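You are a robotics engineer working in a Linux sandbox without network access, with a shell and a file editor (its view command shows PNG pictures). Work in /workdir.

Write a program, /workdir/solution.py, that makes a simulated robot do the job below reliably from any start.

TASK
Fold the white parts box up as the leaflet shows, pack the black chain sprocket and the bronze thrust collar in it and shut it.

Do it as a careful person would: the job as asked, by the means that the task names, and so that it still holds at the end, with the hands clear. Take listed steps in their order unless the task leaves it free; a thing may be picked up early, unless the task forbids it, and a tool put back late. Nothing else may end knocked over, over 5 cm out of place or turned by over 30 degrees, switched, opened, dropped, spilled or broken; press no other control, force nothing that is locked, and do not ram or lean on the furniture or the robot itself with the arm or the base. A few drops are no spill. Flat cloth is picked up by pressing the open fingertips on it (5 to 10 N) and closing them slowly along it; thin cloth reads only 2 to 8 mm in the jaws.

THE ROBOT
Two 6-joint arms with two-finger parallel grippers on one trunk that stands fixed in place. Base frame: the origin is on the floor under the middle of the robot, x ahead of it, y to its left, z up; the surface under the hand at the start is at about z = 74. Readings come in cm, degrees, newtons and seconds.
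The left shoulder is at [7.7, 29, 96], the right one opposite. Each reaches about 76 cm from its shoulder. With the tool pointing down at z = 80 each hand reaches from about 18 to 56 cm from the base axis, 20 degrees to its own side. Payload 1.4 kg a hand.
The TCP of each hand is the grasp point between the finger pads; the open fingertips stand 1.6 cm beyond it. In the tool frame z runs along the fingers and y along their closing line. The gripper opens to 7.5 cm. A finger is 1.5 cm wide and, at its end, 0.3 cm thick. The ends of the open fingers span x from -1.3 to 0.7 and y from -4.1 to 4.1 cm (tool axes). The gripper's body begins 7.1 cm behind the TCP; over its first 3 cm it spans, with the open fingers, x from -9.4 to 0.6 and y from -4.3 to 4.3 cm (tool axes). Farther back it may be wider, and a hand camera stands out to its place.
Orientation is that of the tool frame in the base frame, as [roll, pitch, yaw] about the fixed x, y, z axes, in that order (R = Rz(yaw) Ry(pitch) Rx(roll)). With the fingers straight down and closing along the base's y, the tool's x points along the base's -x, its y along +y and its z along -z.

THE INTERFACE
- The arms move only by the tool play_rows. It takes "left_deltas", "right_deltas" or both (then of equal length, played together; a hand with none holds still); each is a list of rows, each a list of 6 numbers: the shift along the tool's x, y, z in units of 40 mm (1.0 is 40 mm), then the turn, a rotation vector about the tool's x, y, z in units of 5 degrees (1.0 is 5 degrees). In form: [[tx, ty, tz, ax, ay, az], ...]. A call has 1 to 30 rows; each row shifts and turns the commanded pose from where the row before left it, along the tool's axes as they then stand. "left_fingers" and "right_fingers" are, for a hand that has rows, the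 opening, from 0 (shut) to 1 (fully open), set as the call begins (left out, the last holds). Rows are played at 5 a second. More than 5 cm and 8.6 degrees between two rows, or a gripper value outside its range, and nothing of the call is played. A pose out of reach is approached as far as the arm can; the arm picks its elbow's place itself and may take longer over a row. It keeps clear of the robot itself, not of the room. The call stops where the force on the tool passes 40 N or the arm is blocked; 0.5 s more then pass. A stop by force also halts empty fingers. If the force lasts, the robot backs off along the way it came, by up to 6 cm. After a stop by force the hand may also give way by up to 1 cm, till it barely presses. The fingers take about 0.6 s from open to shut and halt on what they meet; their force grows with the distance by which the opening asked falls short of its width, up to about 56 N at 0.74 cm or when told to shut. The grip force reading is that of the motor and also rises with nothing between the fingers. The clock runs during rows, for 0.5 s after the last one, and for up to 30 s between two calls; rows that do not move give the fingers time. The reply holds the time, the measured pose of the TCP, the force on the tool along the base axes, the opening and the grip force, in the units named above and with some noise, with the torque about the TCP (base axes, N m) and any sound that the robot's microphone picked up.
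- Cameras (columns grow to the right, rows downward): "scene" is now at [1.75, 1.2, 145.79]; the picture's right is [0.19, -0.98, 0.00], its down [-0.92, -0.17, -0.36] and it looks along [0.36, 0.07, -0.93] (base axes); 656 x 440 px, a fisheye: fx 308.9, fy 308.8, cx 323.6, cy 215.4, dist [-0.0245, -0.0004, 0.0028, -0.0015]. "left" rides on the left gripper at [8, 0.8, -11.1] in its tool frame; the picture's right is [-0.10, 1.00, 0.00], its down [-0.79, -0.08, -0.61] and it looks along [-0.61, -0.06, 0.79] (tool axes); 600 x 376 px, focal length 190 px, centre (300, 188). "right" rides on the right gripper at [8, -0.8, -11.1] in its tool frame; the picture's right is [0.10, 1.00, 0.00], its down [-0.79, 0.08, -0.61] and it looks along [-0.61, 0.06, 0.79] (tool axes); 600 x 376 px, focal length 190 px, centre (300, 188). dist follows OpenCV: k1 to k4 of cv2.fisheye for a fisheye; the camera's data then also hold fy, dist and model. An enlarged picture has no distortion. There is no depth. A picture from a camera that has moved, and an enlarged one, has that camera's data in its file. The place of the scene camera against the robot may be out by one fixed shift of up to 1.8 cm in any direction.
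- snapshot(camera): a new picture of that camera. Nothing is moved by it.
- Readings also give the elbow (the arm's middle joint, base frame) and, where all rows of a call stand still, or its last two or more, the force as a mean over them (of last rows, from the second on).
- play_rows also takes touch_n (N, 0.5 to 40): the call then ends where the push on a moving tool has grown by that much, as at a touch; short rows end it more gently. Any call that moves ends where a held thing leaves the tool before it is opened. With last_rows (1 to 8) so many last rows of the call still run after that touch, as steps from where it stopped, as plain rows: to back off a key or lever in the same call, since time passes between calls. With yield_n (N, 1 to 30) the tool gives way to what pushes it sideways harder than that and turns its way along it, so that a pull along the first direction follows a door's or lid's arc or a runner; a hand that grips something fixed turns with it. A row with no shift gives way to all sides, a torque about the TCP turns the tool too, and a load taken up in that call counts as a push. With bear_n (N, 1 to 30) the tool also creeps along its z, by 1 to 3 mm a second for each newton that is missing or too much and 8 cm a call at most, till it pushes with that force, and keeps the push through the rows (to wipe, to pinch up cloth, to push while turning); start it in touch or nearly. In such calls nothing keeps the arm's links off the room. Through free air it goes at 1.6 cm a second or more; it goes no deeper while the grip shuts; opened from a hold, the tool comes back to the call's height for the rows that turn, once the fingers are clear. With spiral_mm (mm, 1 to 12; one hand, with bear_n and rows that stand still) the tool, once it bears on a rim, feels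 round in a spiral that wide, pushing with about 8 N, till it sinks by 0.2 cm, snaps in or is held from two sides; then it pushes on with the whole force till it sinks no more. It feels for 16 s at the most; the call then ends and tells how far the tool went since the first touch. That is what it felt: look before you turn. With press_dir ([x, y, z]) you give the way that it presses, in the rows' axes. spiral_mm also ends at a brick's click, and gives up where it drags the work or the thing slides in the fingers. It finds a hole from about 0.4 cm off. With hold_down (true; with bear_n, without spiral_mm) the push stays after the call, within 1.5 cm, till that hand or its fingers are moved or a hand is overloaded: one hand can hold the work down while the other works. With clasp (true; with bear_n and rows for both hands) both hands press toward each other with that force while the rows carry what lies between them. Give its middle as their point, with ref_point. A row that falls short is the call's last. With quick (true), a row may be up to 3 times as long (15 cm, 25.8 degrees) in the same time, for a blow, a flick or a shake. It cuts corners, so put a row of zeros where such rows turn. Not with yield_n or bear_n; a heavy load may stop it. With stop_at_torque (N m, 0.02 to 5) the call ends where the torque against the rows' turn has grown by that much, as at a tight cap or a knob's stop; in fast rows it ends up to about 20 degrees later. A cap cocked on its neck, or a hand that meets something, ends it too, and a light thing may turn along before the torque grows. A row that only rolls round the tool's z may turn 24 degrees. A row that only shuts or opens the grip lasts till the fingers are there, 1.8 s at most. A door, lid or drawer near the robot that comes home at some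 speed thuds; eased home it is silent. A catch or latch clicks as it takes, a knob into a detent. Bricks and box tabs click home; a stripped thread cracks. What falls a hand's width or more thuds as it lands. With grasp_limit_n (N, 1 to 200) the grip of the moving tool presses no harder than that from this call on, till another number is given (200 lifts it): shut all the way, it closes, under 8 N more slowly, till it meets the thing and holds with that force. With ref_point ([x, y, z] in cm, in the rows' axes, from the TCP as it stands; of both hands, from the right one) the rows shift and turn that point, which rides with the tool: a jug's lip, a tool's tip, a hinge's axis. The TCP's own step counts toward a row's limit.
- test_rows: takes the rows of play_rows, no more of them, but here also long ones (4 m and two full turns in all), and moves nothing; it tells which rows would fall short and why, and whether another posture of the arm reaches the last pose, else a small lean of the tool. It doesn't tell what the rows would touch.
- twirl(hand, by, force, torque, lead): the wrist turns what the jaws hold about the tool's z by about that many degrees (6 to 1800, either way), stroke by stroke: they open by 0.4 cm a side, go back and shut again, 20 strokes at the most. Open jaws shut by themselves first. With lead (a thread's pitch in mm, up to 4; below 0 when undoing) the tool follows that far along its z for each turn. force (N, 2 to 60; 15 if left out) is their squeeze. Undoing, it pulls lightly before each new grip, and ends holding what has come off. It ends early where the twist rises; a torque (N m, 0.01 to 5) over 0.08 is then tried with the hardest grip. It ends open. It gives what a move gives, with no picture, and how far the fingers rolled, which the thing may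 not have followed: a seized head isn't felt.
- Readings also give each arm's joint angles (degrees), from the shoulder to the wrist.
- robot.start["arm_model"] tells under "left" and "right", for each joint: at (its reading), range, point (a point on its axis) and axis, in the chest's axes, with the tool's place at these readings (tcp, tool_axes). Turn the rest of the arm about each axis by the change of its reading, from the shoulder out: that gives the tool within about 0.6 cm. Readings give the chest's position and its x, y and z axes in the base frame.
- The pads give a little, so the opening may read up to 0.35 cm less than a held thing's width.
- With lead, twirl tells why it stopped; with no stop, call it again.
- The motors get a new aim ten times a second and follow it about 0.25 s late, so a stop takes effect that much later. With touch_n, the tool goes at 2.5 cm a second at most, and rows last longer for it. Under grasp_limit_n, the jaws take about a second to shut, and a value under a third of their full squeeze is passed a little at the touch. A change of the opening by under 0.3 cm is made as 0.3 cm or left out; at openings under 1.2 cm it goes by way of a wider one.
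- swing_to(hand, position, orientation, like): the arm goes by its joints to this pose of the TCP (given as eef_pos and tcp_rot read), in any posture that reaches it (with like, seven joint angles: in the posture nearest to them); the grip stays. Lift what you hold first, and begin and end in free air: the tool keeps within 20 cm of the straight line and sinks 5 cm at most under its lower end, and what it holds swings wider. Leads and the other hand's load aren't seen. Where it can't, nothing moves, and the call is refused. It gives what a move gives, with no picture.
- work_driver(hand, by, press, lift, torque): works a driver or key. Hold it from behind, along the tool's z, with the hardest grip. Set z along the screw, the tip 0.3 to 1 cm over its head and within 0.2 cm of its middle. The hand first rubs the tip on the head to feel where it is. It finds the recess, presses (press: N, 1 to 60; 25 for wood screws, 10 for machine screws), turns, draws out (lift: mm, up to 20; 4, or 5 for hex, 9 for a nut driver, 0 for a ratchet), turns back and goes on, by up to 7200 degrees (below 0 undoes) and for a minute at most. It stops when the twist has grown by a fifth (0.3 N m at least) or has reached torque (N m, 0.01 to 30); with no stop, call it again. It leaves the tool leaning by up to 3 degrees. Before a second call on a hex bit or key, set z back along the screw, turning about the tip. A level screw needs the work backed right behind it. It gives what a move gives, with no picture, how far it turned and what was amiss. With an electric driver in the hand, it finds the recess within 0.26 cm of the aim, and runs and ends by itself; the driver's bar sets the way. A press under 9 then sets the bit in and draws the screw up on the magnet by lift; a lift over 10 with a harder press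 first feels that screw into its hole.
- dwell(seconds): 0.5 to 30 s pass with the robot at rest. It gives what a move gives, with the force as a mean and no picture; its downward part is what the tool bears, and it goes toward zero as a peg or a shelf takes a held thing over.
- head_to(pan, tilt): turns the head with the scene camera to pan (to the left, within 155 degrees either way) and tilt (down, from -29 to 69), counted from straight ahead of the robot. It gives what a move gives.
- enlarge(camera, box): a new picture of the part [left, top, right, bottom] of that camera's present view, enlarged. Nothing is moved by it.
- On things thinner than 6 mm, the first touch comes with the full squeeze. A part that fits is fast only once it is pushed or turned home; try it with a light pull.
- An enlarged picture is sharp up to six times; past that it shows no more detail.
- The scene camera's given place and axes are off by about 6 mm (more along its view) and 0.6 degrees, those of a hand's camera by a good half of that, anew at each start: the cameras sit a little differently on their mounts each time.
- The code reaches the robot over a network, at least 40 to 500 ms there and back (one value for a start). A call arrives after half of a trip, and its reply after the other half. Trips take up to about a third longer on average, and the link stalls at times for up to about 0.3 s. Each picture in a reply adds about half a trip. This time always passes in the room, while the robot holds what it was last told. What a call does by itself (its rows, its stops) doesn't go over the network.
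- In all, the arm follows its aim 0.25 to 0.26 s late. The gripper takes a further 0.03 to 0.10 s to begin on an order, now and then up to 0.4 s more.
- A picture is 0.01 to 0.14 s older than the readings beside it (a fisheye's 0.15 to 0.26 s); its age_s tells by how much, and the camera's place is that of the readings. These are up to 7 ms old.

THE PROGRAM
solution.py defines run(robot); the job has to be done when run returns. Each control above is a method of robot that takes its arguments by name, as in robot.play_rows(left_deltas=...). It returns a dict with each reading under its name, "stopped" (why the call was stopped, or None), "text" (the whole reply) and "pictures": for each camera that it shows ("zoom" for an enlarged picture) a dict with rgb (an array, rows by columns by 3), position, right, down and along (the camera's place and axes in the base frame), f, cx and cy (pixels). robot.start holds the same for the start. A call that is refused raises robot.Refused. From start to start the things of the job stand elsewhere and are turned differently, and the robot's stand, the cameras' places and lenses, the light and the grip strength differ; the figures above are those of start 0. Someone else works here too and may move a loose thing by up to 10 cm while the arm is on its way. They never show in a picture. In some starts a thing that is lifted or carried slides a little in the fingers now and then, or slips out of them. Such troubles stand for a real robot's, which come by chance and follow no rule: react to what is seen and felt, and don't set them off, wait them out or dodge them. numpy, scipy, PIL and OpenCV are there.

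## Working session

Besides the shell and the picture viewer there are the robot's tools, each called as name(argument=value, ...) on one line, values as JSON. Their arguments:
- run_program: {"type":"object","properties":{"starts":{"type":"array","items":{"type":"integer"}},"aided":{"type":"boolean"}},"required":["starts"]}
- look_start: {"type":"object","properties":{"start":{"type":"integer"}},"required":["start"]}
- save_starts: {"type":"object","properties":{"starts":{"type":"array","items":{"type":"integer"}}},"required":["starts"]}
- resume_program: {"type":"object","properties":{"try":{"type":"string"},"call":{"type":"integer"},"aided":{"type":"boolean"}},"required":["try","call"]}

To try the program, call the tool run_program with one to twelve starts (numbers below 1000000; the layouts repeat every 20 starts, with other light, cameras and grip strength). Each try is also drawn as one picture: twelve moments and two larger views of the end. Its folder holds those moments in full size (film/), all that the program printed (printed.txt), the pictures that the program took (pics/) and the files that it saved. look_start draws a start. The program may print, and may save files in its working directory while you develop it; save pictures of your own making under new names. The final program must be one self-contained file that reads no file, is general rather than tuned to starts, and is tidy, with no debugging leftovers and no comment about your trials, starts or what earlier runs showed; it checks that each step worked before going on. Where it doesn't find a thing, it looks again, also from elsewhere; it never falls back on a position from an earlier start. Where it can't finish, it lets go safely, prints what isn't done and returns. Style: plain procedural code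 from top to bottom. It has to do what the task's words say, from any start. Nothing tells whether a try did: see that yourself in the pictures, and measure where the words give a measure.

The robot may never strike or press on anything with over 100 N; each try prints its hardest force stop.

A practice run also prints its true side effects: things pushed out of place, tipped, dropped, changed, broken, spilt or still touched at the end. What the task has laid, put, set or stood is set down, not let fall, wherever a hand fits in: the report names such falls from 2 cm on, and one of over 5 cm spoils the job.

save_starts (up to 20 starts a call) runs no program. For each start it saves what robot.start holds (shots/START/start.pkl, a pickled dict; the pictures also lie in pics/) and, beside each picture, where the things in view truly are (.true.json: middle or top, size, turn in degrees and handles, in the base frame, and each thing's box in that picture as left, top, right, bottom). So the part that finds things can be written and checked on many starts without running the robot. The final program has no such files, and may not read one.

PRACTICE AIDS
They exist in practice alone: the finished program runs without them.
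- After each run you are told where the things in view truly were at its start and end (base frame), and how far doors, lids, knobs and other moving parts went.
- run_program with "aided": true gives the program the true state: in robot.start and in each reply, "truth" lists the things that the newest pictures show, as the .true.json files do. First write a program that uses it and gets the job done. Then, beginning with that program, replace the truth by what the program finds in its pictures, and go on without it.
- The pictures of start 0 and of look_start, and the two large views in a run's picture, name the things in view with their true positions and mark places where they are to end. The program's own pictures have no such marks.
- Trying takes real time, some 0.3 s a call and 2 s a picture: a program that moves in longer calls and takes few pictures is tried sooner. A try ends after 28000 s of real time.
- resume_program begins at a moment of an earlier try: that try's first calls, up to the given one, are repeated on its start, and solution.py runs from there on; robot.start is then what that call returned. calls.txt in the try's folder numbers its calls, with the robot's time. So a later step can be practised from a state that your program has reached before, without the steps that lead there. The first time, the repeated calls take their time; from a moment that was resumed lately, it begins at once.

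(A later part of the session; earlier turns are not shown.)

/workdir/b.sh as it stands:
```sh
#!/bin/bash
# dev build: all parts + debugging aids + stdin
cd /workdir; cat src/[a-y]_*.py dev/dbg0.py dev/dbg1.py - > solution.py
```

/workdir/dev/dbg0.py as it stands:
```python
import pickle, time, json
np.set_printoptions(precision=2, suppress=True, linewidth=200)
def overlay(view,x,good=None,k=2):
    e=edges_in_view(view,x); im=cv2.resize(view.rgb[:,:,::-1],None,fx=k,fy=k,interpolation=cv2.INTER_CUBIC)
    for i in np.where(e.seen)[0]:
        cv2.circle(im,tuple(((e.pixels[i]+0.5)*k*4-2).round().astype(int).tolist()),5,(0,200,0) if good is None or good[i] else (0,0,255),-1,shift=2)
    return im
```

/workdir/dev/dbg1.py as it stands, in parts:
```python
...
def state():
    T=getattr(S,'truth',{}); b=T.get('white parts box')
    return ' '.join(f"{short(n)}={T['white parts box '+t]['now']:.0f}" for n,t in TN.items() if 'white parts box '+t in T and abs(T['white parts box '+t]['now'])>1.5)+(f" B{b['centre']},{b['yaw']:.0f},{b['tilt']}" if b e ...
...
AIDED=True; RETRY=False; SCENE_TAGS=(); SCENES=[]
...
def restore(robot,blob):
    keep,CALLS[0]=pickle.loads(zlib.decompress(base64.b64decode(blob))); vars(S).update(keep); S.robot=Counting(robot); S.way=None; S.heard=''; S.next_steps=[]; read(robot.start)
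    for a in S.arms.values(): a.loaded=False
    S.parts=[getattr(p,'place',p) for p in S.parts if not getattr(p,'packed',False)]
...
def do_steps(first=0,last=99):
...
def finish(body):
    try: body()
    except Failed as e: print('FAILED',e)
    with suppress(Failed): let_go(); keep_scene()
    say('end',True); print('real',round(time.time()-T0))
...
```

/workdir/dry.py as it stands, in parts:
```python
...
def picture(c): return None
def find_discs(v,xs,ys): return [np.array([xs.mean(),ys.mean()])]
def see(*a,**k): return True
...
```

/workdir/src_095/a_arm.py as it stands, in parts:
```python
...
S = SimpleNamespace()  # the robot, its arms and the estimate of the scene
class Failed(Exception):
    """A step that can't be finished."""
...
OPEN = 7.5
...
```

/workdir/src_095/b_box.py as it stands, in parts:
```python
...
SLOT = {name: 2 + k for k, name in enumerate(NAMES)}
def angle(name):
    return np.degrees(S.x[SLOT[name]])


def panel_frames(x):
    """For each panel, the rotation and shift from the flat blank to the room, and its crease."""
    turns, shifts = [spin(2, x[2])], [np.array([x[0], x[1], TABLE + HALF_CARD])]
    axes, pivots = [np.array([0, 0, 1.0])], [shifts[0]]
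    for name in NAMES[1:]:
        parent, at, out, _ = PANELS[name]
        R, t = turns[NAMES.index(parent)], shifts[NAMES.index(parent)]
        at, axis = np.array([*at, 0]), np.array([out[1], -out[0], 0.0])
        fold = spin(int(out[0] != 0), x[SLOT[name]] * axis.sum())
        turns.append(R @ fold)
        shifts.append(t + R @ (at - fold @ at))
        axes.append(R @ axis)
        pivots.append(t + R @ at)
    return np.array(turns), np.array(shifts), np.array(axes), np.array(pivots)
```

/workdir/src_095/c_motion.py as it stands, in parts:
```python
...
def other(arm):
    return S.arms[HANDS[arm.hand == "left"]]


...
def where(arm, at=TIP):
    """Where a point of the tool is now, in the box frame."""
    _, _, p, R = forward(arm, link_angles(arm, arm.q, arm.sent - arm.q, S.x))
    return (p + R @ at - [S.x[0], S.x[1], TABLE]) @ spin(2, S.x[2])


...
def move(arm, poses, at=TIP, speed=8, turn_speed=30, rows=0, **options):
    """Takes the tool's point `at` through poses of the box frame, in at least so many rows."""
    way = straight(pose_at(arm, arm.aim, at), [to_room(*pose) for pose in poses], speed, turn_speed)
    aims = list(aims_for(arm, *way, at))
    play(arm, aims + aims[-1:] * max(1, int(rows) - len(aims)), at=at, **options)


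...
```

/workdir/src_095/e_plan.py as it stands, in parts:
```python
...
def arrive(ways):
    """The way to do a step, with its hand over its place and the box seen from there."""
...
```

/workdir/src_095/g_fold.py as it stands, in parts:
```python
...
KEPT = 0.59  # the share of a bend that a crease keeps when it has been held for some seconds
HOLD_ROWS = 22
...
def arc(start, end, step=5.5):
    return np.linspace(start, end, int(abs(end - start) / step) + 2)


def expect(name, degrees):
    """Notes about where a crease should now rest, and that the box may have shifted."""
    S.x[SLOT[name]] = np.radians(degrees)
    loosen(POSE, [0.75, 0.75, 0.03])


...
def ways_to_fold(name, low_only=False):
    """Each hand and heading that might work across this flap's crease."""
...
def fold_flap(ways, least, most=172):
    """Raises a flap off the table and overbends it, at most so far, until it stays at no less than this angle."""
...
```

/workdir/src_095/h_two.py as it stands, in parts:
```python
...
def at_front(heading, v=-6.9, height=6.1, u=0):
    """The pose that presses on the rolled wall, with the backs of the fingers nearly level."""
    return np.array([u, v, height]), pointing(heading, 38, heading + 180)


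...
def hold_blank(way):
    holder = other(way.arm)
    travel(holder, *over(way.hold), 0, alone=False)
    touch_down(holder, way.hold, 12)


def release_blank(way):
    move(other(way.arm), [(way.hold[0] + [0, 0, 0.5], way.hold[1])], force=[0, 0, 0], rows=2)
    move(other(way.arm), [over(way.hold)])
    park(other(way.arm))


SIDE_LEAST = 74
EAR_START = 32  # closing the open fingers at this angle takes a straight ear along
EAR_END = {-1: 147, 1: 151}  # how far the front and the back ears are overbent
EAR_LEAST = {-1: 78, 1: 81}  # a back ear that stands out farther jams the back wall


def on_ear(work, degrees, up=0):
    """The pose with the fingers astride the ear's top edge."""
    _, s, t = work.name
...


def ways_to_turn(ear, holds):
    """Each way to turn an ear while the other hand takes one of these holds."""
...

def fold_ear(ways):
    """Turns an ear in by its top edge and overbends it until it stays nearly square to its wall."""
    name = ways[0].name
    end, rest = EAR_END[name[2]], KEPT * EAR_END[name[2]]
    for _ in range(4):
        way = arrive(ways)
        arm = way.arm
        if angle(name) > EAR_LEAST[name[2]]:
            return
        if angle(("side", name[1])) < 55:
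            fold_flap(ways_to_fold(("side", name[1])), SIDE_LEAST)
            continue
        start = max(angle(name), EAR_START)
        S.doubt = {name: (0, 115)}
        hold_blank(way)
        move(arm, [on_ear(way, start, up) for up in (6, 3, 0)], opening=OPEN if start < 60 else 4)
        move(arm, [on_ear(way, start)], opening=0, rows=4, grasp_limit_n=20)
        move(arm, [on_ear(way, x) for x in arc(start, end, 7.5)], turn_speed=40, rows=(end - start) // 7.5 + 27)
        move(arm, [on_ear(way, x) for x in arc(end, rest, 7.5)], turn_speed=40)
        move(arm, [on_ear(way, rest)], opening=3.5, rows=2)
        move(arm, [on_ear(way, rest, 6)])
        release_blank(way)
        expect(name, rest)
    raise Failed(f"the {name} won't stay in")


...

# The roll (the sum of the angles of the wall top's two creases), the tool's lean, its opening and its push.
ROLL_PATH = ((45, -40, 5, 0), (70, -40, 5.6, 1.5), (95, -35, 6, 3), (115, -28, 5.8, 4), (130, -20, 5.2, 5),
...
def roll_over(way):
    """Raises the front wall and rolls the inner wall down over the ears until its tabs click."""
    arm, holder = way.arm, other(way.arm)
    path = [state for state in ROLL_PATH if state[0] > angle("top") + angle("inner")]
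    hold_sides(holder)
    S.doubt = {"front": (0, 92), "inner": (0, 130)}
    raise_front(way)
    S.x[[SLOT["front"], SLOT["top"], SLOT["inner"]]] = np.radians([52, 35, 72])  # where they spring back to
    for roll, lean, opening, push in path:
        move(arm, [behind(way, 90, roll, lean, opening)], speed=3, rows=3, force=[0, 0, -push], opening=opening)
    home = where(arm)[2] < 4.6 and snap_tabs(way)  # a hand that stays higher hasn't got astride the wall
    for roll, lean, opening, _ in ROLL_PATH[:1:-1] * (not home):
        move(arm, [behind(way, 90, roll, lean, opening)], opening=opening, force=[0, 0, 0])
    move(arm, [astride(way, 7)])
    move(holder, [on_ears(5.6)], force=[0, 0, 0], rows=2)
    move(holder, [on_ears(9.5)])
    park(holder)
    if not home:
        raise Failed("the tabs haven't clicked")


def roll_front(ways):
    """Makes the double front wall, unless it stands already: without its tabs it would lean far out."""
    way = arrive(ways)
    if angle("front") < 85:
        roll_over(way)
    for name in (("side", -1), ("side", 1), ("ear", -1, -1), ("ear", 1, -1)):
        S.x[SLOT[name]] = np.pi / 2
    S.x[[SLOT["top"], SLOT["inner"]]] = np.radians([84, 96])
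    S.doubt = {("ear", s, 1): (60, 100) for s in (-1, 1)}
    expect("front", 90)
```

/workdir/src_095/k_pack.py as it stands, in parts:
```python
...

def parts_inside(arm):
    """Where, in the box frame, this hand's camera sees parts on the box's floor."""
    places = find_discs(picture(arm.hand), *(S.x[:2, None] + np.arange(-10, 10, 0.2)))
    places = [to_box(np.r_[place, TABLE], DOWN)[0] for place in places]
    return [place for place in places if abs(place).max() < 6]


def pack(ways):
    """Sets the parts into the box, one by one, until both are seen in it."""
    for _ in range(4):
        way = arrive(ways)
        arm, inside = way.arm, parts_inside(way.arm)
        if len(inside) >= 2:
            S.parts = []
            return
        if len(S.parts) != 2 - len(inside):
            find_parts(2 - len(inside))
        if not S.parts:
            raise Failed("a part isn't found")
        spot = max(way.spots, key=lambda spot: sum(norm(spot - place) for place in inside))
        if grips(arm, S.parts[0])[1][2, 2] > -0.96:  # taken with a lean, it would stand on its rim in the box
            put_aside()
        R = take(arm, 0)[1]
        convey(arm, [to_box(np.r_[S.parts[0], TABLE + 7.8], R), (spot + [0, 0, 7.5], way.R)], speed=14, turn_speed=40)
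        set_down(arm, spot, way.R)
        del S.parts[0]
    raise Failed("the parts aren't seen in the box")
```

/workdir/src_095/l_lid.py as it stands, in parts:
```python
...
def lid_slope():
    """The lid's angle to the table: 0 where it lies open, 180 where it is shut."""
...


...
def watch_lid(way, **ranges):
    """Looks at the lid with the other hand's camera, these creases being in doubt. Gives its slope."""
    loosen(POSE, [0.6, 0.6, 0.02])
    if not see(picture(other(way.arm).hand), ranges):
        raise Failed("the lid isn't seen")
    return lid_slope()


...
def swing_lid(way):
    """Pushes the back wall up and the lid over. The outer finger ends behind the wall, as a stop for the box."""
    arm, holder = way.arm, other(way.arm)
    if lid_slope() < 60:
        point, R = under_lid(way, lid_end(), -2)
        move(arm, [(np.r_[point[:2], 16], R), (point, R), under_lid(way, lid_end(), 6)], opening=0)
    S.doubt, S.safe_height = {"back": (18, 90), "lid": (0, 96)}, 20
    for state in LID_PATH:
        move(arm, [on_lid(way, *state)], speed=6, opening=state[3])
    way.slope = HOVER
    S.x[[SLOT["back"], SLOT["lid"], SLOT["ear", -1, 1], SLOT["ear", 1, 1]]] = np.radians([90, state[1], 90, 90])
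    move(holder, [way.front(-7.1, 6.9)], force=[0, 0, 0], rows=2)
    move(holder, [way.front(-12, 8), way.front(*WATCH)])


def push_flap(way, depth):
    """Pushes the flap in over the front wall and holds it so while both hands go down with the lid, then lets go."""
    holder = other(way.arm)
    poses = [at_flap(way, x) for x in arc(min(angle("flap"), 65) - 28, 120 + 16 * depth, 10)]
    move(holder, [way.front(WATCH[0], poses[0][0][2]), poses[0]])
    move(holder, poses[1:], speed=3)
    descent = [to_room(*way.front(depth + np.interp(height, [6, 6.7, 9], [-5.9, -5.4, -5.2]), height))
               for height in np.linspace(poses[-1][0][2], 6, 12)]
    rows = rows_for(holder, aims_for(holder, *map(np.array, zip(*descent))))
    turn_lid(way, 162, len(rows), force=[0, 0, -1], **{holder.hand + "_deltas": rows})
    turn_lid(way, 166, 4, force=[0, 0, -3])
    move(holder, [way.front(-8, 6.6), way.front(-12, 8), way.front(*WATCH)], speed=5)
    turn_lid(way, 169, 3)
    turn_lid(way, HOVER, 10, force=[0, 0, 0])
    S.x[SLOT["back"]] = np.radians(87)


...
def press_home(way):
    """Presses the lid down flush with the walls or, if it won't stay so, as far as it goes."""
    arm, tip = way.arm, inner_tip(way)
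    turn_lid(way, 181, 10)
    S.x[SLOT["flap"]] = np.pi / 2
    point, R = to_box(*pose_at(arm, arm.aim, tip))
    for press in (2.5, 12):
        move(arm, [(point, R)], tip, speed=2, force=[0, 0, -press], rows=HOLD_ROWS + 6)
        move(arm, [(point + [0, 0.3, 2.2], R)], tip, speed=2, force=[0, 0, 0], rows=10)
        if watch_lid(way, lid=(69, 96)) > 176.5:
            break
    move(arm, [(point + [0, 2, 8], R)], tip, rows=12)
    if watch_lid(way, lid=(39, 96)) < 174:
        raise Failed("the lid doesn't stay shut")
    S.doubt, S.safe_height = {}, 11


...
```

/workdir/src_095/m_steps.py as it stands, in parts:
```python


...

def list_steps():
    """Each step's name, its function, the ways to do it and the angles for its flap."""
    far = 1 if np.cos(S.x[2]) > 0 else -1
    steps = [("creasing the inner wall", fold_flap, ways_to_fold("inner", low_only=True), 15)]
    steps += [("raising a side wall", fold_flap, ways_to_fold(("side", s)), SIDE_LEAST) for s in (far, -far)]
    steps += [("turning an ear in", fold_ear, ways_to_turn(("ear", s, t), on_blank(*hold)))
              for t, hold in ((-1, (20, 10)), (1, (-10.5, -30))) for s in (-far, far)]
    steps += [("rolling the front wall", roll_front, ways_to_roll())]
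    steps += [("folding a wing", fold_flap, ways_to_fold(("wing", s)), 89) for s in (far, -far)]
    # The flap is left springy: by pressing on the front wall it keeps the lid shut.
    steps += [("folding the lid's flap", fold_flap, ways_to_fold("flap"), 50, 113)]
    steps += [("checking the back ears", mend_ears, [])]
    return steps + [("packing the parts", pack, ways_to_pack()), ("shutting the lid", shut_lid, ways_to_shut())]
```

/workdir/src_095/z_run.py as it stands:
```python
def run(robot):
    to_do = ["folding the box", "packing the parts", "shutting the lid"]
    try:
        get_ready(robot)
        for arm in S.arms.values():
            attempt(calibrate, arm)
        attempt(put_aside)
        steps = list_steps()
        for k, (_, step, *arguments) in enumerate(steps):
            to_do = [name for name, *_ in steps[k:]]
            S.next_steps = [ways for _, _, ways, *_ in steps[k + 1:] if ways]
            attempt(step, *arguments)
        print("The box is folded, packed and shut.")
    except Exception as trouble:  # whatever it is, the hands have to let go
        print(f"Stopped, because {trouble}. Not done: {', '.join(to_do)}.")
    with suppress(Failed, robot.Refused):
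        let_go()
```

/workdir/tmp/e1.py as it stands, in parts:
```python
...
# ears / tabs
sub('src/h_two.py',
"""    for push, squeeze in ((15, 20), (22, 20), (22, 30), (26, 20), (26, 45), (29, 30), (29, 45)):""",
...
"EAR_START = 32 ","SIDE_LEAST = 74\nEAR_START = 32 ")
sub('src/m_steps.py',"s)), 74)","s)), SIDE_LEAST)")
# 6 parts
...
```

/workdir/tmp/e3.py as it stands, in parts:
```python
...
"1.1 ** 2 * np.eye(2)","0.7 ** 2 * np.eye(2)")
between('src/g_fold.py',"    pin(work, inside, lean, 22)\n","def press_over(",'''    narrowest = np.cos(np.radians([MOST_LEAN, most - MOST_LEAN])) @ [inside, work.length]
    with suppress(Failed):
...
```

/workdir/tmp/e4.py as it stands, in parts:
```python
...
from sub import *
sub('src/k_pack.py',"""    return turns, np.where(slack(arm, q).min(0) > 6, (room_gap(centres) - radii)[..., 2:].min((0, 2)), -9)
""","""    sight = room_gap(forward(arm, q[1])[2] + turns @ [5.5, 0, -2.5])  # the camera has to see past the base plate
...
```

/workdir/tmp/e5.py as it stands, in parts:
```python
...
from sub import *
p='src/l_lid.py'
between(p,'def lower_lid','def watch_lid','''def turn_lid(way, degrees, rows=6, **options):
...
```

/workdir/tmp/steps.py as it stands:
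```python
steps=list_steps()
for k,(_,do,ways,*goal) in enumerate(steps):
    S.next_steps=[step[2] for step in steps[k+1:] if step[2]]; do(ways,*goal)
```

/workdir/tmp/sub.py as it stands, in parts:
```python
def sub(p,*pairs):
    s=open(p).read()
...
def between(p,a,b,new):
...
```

```bash
cd /workdir && export OMP_NUM_THREADS=1 && python3 - <<'E'
import sys; sys.path.insert(0,'tmp')
from sub import *
between('src/h_two.py','def fold_ear(ways):','# The roll (the sum','''def turn_ear(way):
    """Turns an ear in by its top edge and holds it overbent."""
    arm, name = way.arm, way.name
    start, end = max(angle(name), EAR_START), EAR_END[name[2]]
    rest, (point, R) = KEPT * end, on_ear(way, end)
    S.doubt = {name: (0, 115)}
    hold_blank(way)
    move(arm, [on_ear(way, start, up) for up in (6, 3, 0)], opening=OPEN if start < 60 else 4)
    move(arm, [on_ear(way, start)], opening=0, rows=4, grasp_limit_n=20)
    move(arm, [on_ear(way, x) for x in arc(start, end, 7.5)], turn_speed=40)
    short = (point - where(arm)) @ R[:, 1]
    move(arm, [(point + np.clip(short, -1.2, 1.2) * R[:, 1], R)], rows=HOLD_ROWS + 3)
    move(arm, [on_ear(way, x) for x in arc(end, rest, 7.5)], turn_speed=40)
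    move(arm, [on_ear(way, rest)], opening=3.5, rows=2)
    move(arm, [on_ear(way, rest, 6)])
    release_blank(way)
    expect(name, rest)


def fold_ear(ways):
    """Turns an ear in until it stays nearly square to its wall."""
    name = ways[0].name
    for spare in (3, 3, 1.5, 0, 0):
        way = arrive(ways)
        if angle(name) > EAR_LEAST[name[2]] + spare:
            return
        if angle(("side", name[1])) < 55:
            fold_flap(ways_to_fold(("side", name[1])), SIDE_LEAST)
        else:
            turn_ear(way)
    raise Failed(f"the {name} won't stay in")


def mend_ears(_=None):
    """Turns the back ears in again where they have opened."""
    for ear in (("ear", s, 1) for s in (-1, 1)):
        if angle(ear) < EAR_LEAST[1] + 1.5:
            fold_ear(ways_to_turn(ear, [at_front(x, u=-4.5 * ear[1]) for x in (70, 90, 110)]))


''')
sub('src/h_two.py','EAR_LEAST = {-1: 78, 1: 81}','EAR_LEAST = {-1: 78, 1: 82}')
sub('src/k_pack.py','''def parts_inside(arm):
    """Where, in the box frame, this hand's camera sees parts on the box's floor."""
    places = find_discs(picture(arm.hand), *''','''def parts_inside(view):
    """Where, in the box frame, a picture shows parts on the box's floor."""
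    places = find_discs(view, *''','parts_inside(way.arm)','parts_inside(picture(way.arm.hand))')
sub('src/l_lid.py','''    if not see(picture(other(way.arm).hand), ranges):
        raise Failed("the lid isn't seen")
''','''    view = picture(other(way.arm).hand)
    if not see(view, ranges) or lid_slope() > 161 and parts_inside(view):  # a shut lid has the open box's outline
        raise Failed("the lid isn't seen over the box")
''',
'''    S.doubt, S.safe_height = {"back": (18, 90), "lid": (0, 96)}, 20
''','''    S.doubt, S.safe_height = {"back": (0, 90), "lid": (0, 96), ("ear", -1, 1): (70, 97), ("ear", 1, 1): (70, 97)}, 20
''',
'''    way = arrive(ways)
    if lid_slope() > 174:
        return
''','''    way = arrive(ways)
    if lid_slope() > 174 and not parts_inside(picture(way.arm.hand)):
        return
''')
E
grep -n "parts_inside" dry.py src/*.py; sed -n '/^def shut_lid/,$p' src/l_lid.py
```

```text
dry.py:41:def parts_inside(arm): return [np.array([-2.9,0,0])]*(2-len(S.parts))
src/k_pack.py:132:def parts_inside(view):
src/k_pack.py:143:        arm, inside = way.arm, parts_inside(picture(way.arm.hand))
src/l_lid.py:100:    if not see(view, ranges) or lid_slope() > 161 and parts_inside(view):  # a shut lid has the open box's outline
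src/l_lid.py:180:    if lid_slope() > 174 and not parts_inside(picture(way.arm.hand)):
def shut_lid(ways):
    """Shuts the box; the other hand holds it down at first and then tucks the flap in."""
    way = arrive(ways)
    if lid_slope() > 174 and not parts_inside(picture(way.arm.hand)):
        return
    holder = other(way.arm)
    travel(holder, *way.front(-8, 9), 0, alone=False)
    touch_down(holder, way.front(), 12)
    loosen(POSE, [0.3, 0.3, 0.02])
    look(way.arm)
    lift_lid(way)
    swing_lid(way)
    flap = S.x[SLOT["flap"]]
    try:
        tuck_flap(way)
        press_home(way)
    except Failed:
        S.x[SLOT["flap"]] = flap
        raise
```

```bash
cd /workdir && export OMP_NUM_THREADS=1 && python3 - <<'E'
import sys; sys.path.insert(0,'tmp')
from sub import *
between('src/h_two.py','def mend_ears(','# The roll (the sum','''def mend_ears():
    """Turns the back ears in again where they may have opened, as long as the back wall is down."""
    for ear in BACK_EARS:
        if angle(ear) < EAR_LEAST[1] + 1.5 and angle("back") < 30:
            S.doubt = {**S.doubt, ear: (60, 100)}
            fold_ear(ways_to_turn(ear, [at_front(x, u=-4.5 * ear[1]) for x in (70, 90, 110)]))


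''')
sub('src/h_two.py','''jams the back wall
''','''jams the back wall
BACK_EARS = ("ear", -1, 1), ("ear", 1, 1)
''','''{("ear", s, 1): (60, 100) for s in (-1, 1)}''','''dict.fromkeys(BACK_EARS, (60, 100))''')
sub('src/k_pack.py','''until both are seen in it."""
''','''until both are seen in it."""
    mend_ears()
''')
sub('src/l_lid.py','''{"back": (0, 90), "lid": (0, 96), ("ear", -1, 1): (70, 97), ("ear", 1, 1): (70, 97)}, 20''','''{"back": (0, 90), "lid": (0, 96)}, 20''',
'''    S.x[[SLOT["back"], SLOT["lid"], SLOT["ear", -1, 1], SLOT["ear", 1, 1]]] = np.radians([90, state[1], 90, 90])
''','''    assume(("back", *BACK_EARS, "lid"), [90, 90, 90, state[1]])
''',
'''    way = arrive(ways)
    if lid_slope() > 174 and''','''    mend_ears()
    way = arrive(ways)
    if lid_slope() > 174 and''',
'''    flap = S.x[SLOT["flap"]]
''','''    flap = angle("flap")
''',
'''        S.x[SLOT["flap"]] = flap
''','''        assume(("flap", *BACK_EARS), [flap, EAR_LEAST[1], EAR_LEAST[1]])  # an ear may have been in the way
''',
'''    S.x[SLOT["back"]] = np.radians(87)''','''    assume(["back"], 87)''',
'''    S.x[SLOT["flap"]] = np.pi / 2''','''    assume(["flap"], 90)''')
sub('src/b_box.py','''def panel_frames(x):''','''def assume(names, degrees):
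    S.x[[SLOT[name] for name in names]] = np.radians(degrees)


def panel_frames(x):''')
sub('src/g_fold.py','''    S.x[SLOT[name]] = np.radians(degrees)
''','''    assume([name], degrees)
''')
sub('src/h_two.py','''    S.x[[SLOT["front"], SLOT["top"], SLOT["inner"]]] = np.radians([52, 35, 72])''','''    assume(("front", "top", "inner"), [52, 35, 72])''',
'''    for name in (("side", -1), ("side", 1), ("ear", -1, -1), ("ear", 1, -1)):
        S.x[SLOT[name]] = np.pi / 2
    S.x[[SLOT["top"], SLOT["inner"]]] = np.radians([84, 96])
''','''    assume((("side", -1), ("side", 1), ("ear", -1, -1), ("ear", 1, -1), "top", "inner"), [90, 90, 90, 90, 84, 96])
''')
sub('src/m_steps.py','''    steps += [("checking the back ears", mend_ears, [])]
''','')
sub('src/z_run.py','''in steps[k + 1:] if ways]''','''in steps[k + 1:]]''')
sub('dry.py',"def parts_inside(arm): return [np.array([-2.9,0,0])]*(2-len(S.parts))","def parts_inside(v): return [np.array([-2.9,0,0])]*(2-len(S.parts))*(angle('back')<40)")
E
tail -22 dev/dbg1.py | cut -c1-250; python3 dry.py 5 | grep -v TIGHT | tail; cat ck.py
```

```text
        p, R = forward(arm, arm.q)[2:]
        swing(arm, inverse(arm, p + [0, 0, 1], R))
    S.robot.snapshot(camera='scene'); read(S.robot.dwell(seconds=0.5)); S.x[:17] = true_x()[:17]
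def do_steps(first=0,last=99):
    steps=list_steps()
    try:
        for k,(_,do,ways,*goal) in enumerate(steps):
            if first<=k<last:
                S.next_steps=[step[2] for step in steps[k+1:] if step[2]]
                if RETRY: attempt(do,ways,*goal)
                else: do(ways,*goal)
                S.next_steps=[]
                if k+1 in SCENE_TAGS: keep_scene()
                checkpoint(str(k+1))
    finally: savelog()

def finish(body):
    try: body()
    except Failed as e: print('FAILED',e)
    with suppress(Failed): let_go(); keep_scene()
    say('end',True); print('real',round(time.time()-T0))
T0=time.time()
  carry l to [33.5  6. ] 0.0
321s 145 fold_ear ('ear', -1, -1) r cpu 0.8
361s 160 fold_ear ('ear', 1, -1) r cpu 0.1
406s 177 fold_ear ('ear', -1, 1) l cpu 0.1
447s 192 fold_ear ('ear', 1, 1) l cpu 0.1
509s 222 roll_front  r cpu 0.1
584s 255 fold_flap ('wing', 1) l cpu 0.1
  carry l to [38.  3.] 0.0
665s 291 fold_flap ('wing', -1) l cpu 0.6
708s 311 fold_flap flap l cpu 0.1
# usage: ck.py RUN:START:tag ...  -> prints BLOBS (time -> blob) for embedding
import sys,glob,zlib,base64,pickle
out={}
for a in sys.argv[1:]:
    r,s,t=a.split(':'); f=glob.glob(f'runs/{int(r):03d}_*start{s}*/**/ck_{t}.pkl',recursive=True)
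    f=[x for x in f if f'start{s}/' in x or f'start{s}_' in x][0]; b=open(f,'rb').read(); keep,call=pickle.loads(b)
    out[keep['time']]=base64.b64encode(zlib.compress(b)); print('call',call,f,file=sys.stderr)
print('BLOBS=%r'%out); print("def pick(robot): return BLOBS[min(BLOBS,key=lambda t:abs(t-robot.start['time_s']))]")Traceback (most recent call last):
  File "/workdir/dry.py", line 83, in <module>
    exec(sys.argv[2] if len(sys.argv)>2 else open('tmp/steps.py').read())
    ~~~~^^^^^^^^^^^^^^^^^^^^^^^^^^^^^^^^^^^^^^^^^^^^^^^^^^^^^^^^^^^^^^^^^
  File "<string>", line 3, in <module>
  File "/workdir/dry.py", line 47, in g
    t=time.time(); r=f(*a,**k)
                     ~^^^^^^^^
  File "SRC", line 1527, in pack
  File "/workdir/dry.py", line 41, in parts_inside
    def parts_inside(v): return [np.array([-2.9,0,0])]*(2-len(S.parts))*(angle('back')<40)
                                ~~~~~~~~~~~~~~~~~~~~~~~~~~~~~~~~~~~~~~~^^~~~~~~~~~~~~~~~~~
TypeError: can't multiply sequence by non-int of type 'numpy.bool'
```

```bash
cd /workdir && export OMP_NUM_THREADS=1 && sed -i "s/\*(angle('back')<40)/*int(angle('back')<40)/" dry.py && python3 dry.py 5 | grep -v TIGHT | tail -3; (python3 ck.py 95:65:13; cat <<'E'
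RETRY=True; AIDED=False
def run(robot):
    def body():
        restore(robot,pick(robot)); assume([("ear",1,1)],86); do_steps(12)
    finish(body)
E
) | ./b.sh
```

```text
708s 311 fold_flap flap l cpu 0.1
786s 355 pack  r cpu 0.2
874s 387 shut_lid lid l cpu 0.1call 556 runs/095_start65/ck_13.pkl
```

resume_program(try="095_start65", call=556, aided=true)

```text
start 65: the program ran to its end; ended at 1774 s after 141 calls; force stops 0; side effects: none; picture: runs/096_start65/film.png
truly, at the start (base frame, cm): white parts box middle [38.7, 28.8, 74.1], turned 0.0 degrees; black chain sprocket middle [41.0, 1.5, 74.8], turned -163.0 degrees; white parts box inside top [38.7, 29.0, 74.3], turned 0.0 degrees; bronze thrust collar middle [30.7, -0.3, 74.8], turned 179.0 degrees; white parts box left side middle [28.3, 28.9, 74.1], turned to -0.0 degrees (shut 90.0, open 0.0); white parts box left front ear middle [28.3, 18.6, 74.1], turned to -0.0 degrees (shut 90.0, open 0.0); white parts box front wall middle [38.7, 18.4, 74.1], turned to -0.0 degrees (shut 90.0, open 0.0); white parts box left back ear middle [28.3, 39.1, 74.1], turned to 0.0 degrees (shut 90.0, open 0.0); white parts box wall top middle [38.7, 15.3, 74.1], turned to -0.0 degrees (shut 90.0, open 0.0); white parts box back wall middle [38.7, 39.3, 74.1], turned to -0.0 degrees (shut 90.0, open 0.0); white parts box inner wall middle [38.6, 12.3, 74.1], turned to -0.0 degrees (shut 90.0, open 0.0); white parts box right side middle [49.1, 28.8, 74.1], turned to -0.0 degrees (shut 90.0, open 0.0); white parts box right front ear middle [49.1, 18.6, 74.1], turned to -0.0 degrees (shut 90.0, open 0.0); white parts box left lid wing middle [29.4, 49.5, 74.1], turned to 0.0 degrees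 (shut 90.0, open 0.0); white parts box right back ear middle [49.1, 39.1, 74.1], turned to 0.0 degrees (shut 90.0, open 0.0); white parts box lid middle [38.7, 49.2, 74.1], turned to 0.0 degrees (shut 90.0, open 0.0)
truly, at the end (base frame, cm): white parts box middle [39.2, 1.8, 74.1], turned -1.0 degrees; black chain sprocket middle [36.6, 0.9, 75.1], turned -116.0 degrees; white parts box inside top [39.2, 2.0, 74.3], turned -1.0 degrees; bronze thrust collar middle [42.5, -1.3, 75.1], turned -143.0 degrees; white parts box left lid wing middle [32.2, 10.3, 83.5], turned to 93.3 degrees (shut 90.0, open 0.0); white parts box lid middle [39.3, 12.3, 83.8], turned to 75.6 degrees (shut 90.0, open 0.0); white parts box lid flap middle [39.3, 8.3, 91.3], turned to 58.0 degrees (shut 90.0, open 0.0); white parts box right lid wing middle [46.4, 10.1, 83.5], turned to 93.3 degrees (shut 90.0, open 0.0); white parts box back wall middle [39.3, 11.9, 75.5], turned to 29.8 degrees (shut 90.0, open 0.0); white parts box left back ear middle [34.4, 8.5, 77.0], turned to 103.5 degrees (shut 90.0, open 0.0); white parts box wall top middle [39.1, -5.5, 79.7], turned to 75.5 degrees (shut 90.0, open 0.0); white parts box left front ear middle [34.3, -5.5, 77.0], turned to 89.9 degrees (shut 90.0, open 0.0); white parts box front wall middle [39.1, -5.9, 76.9], turned to 89.7 degrees (shut 90.0, open 0.0); white parts box inner wall middle [39.1, -5.2, 77.1], turned to 103.5 degrees (shut 90.0, open 0.0); white parts box right back ear middle [44.1, 8.4, 77.0], turned to 103.5 degrees (shut 90.0, open 0.0); white parts box left side middle [31.5, 1.9, 76.9], turned to 88.4 degrees (shut 90.0, open 0.0)
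truly, parts that move: white parts box left side turns from 90 (shut) to 0 (open) degrees: -0 at the start, -0 to 131.3 on the way, 88.4 at the end; white parts box left front ear turns from 90 (shut) to 0 (open) degrees: -0 at the start, -0 to 146.5 on the way, 89.9 at the end; white parts box front wall turns from 90 (shut) to 0 (open) degrees: -0 at the start, -0.2 to 90.5 on the way, 89.7 at the end; white parts box left back ear turns from 90 (shut) to 0 (open) degrees: 0 at the start, 0 to 172 on the way, 103.5 at the end; white parts box wall top turns from 90 (shut) to 0 (open) degrees: -0 at the start, -0.3 to 82.5 on the way, 75.5 at the end; white parts box back wall turns from 90 (shut) to 0 (open) degrees: -0 at the start, -6.5 to 56.1 on the way, 29.8 at the end; white parts box inner wall turns from 90 (shut) to 0 (open) degrees: -0 at the start, -0 to 132.1 on the way, 103.5 at the end; white parts box right side turns from 90 (shut) to 0 (open) degrees: -0 at the start, -0 to 134.4 on the way, 88.4 at the end
the lid doesn't stay shut; trying again
the lid isn't seen over the box; trying again
the box isn't seen; trying again
the box isn't seen; trying again
the box isn't seen; trying again
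FAILED the box isn't seen
1773 #697 end front=90 top=76 inner=104 back=30 lid=76 flap=58 s-=88 w-=93 e--=90 e-+=104 w+=93 e++=104 B[39.2, 1.8, 74.1],-1,0
real 2024
```

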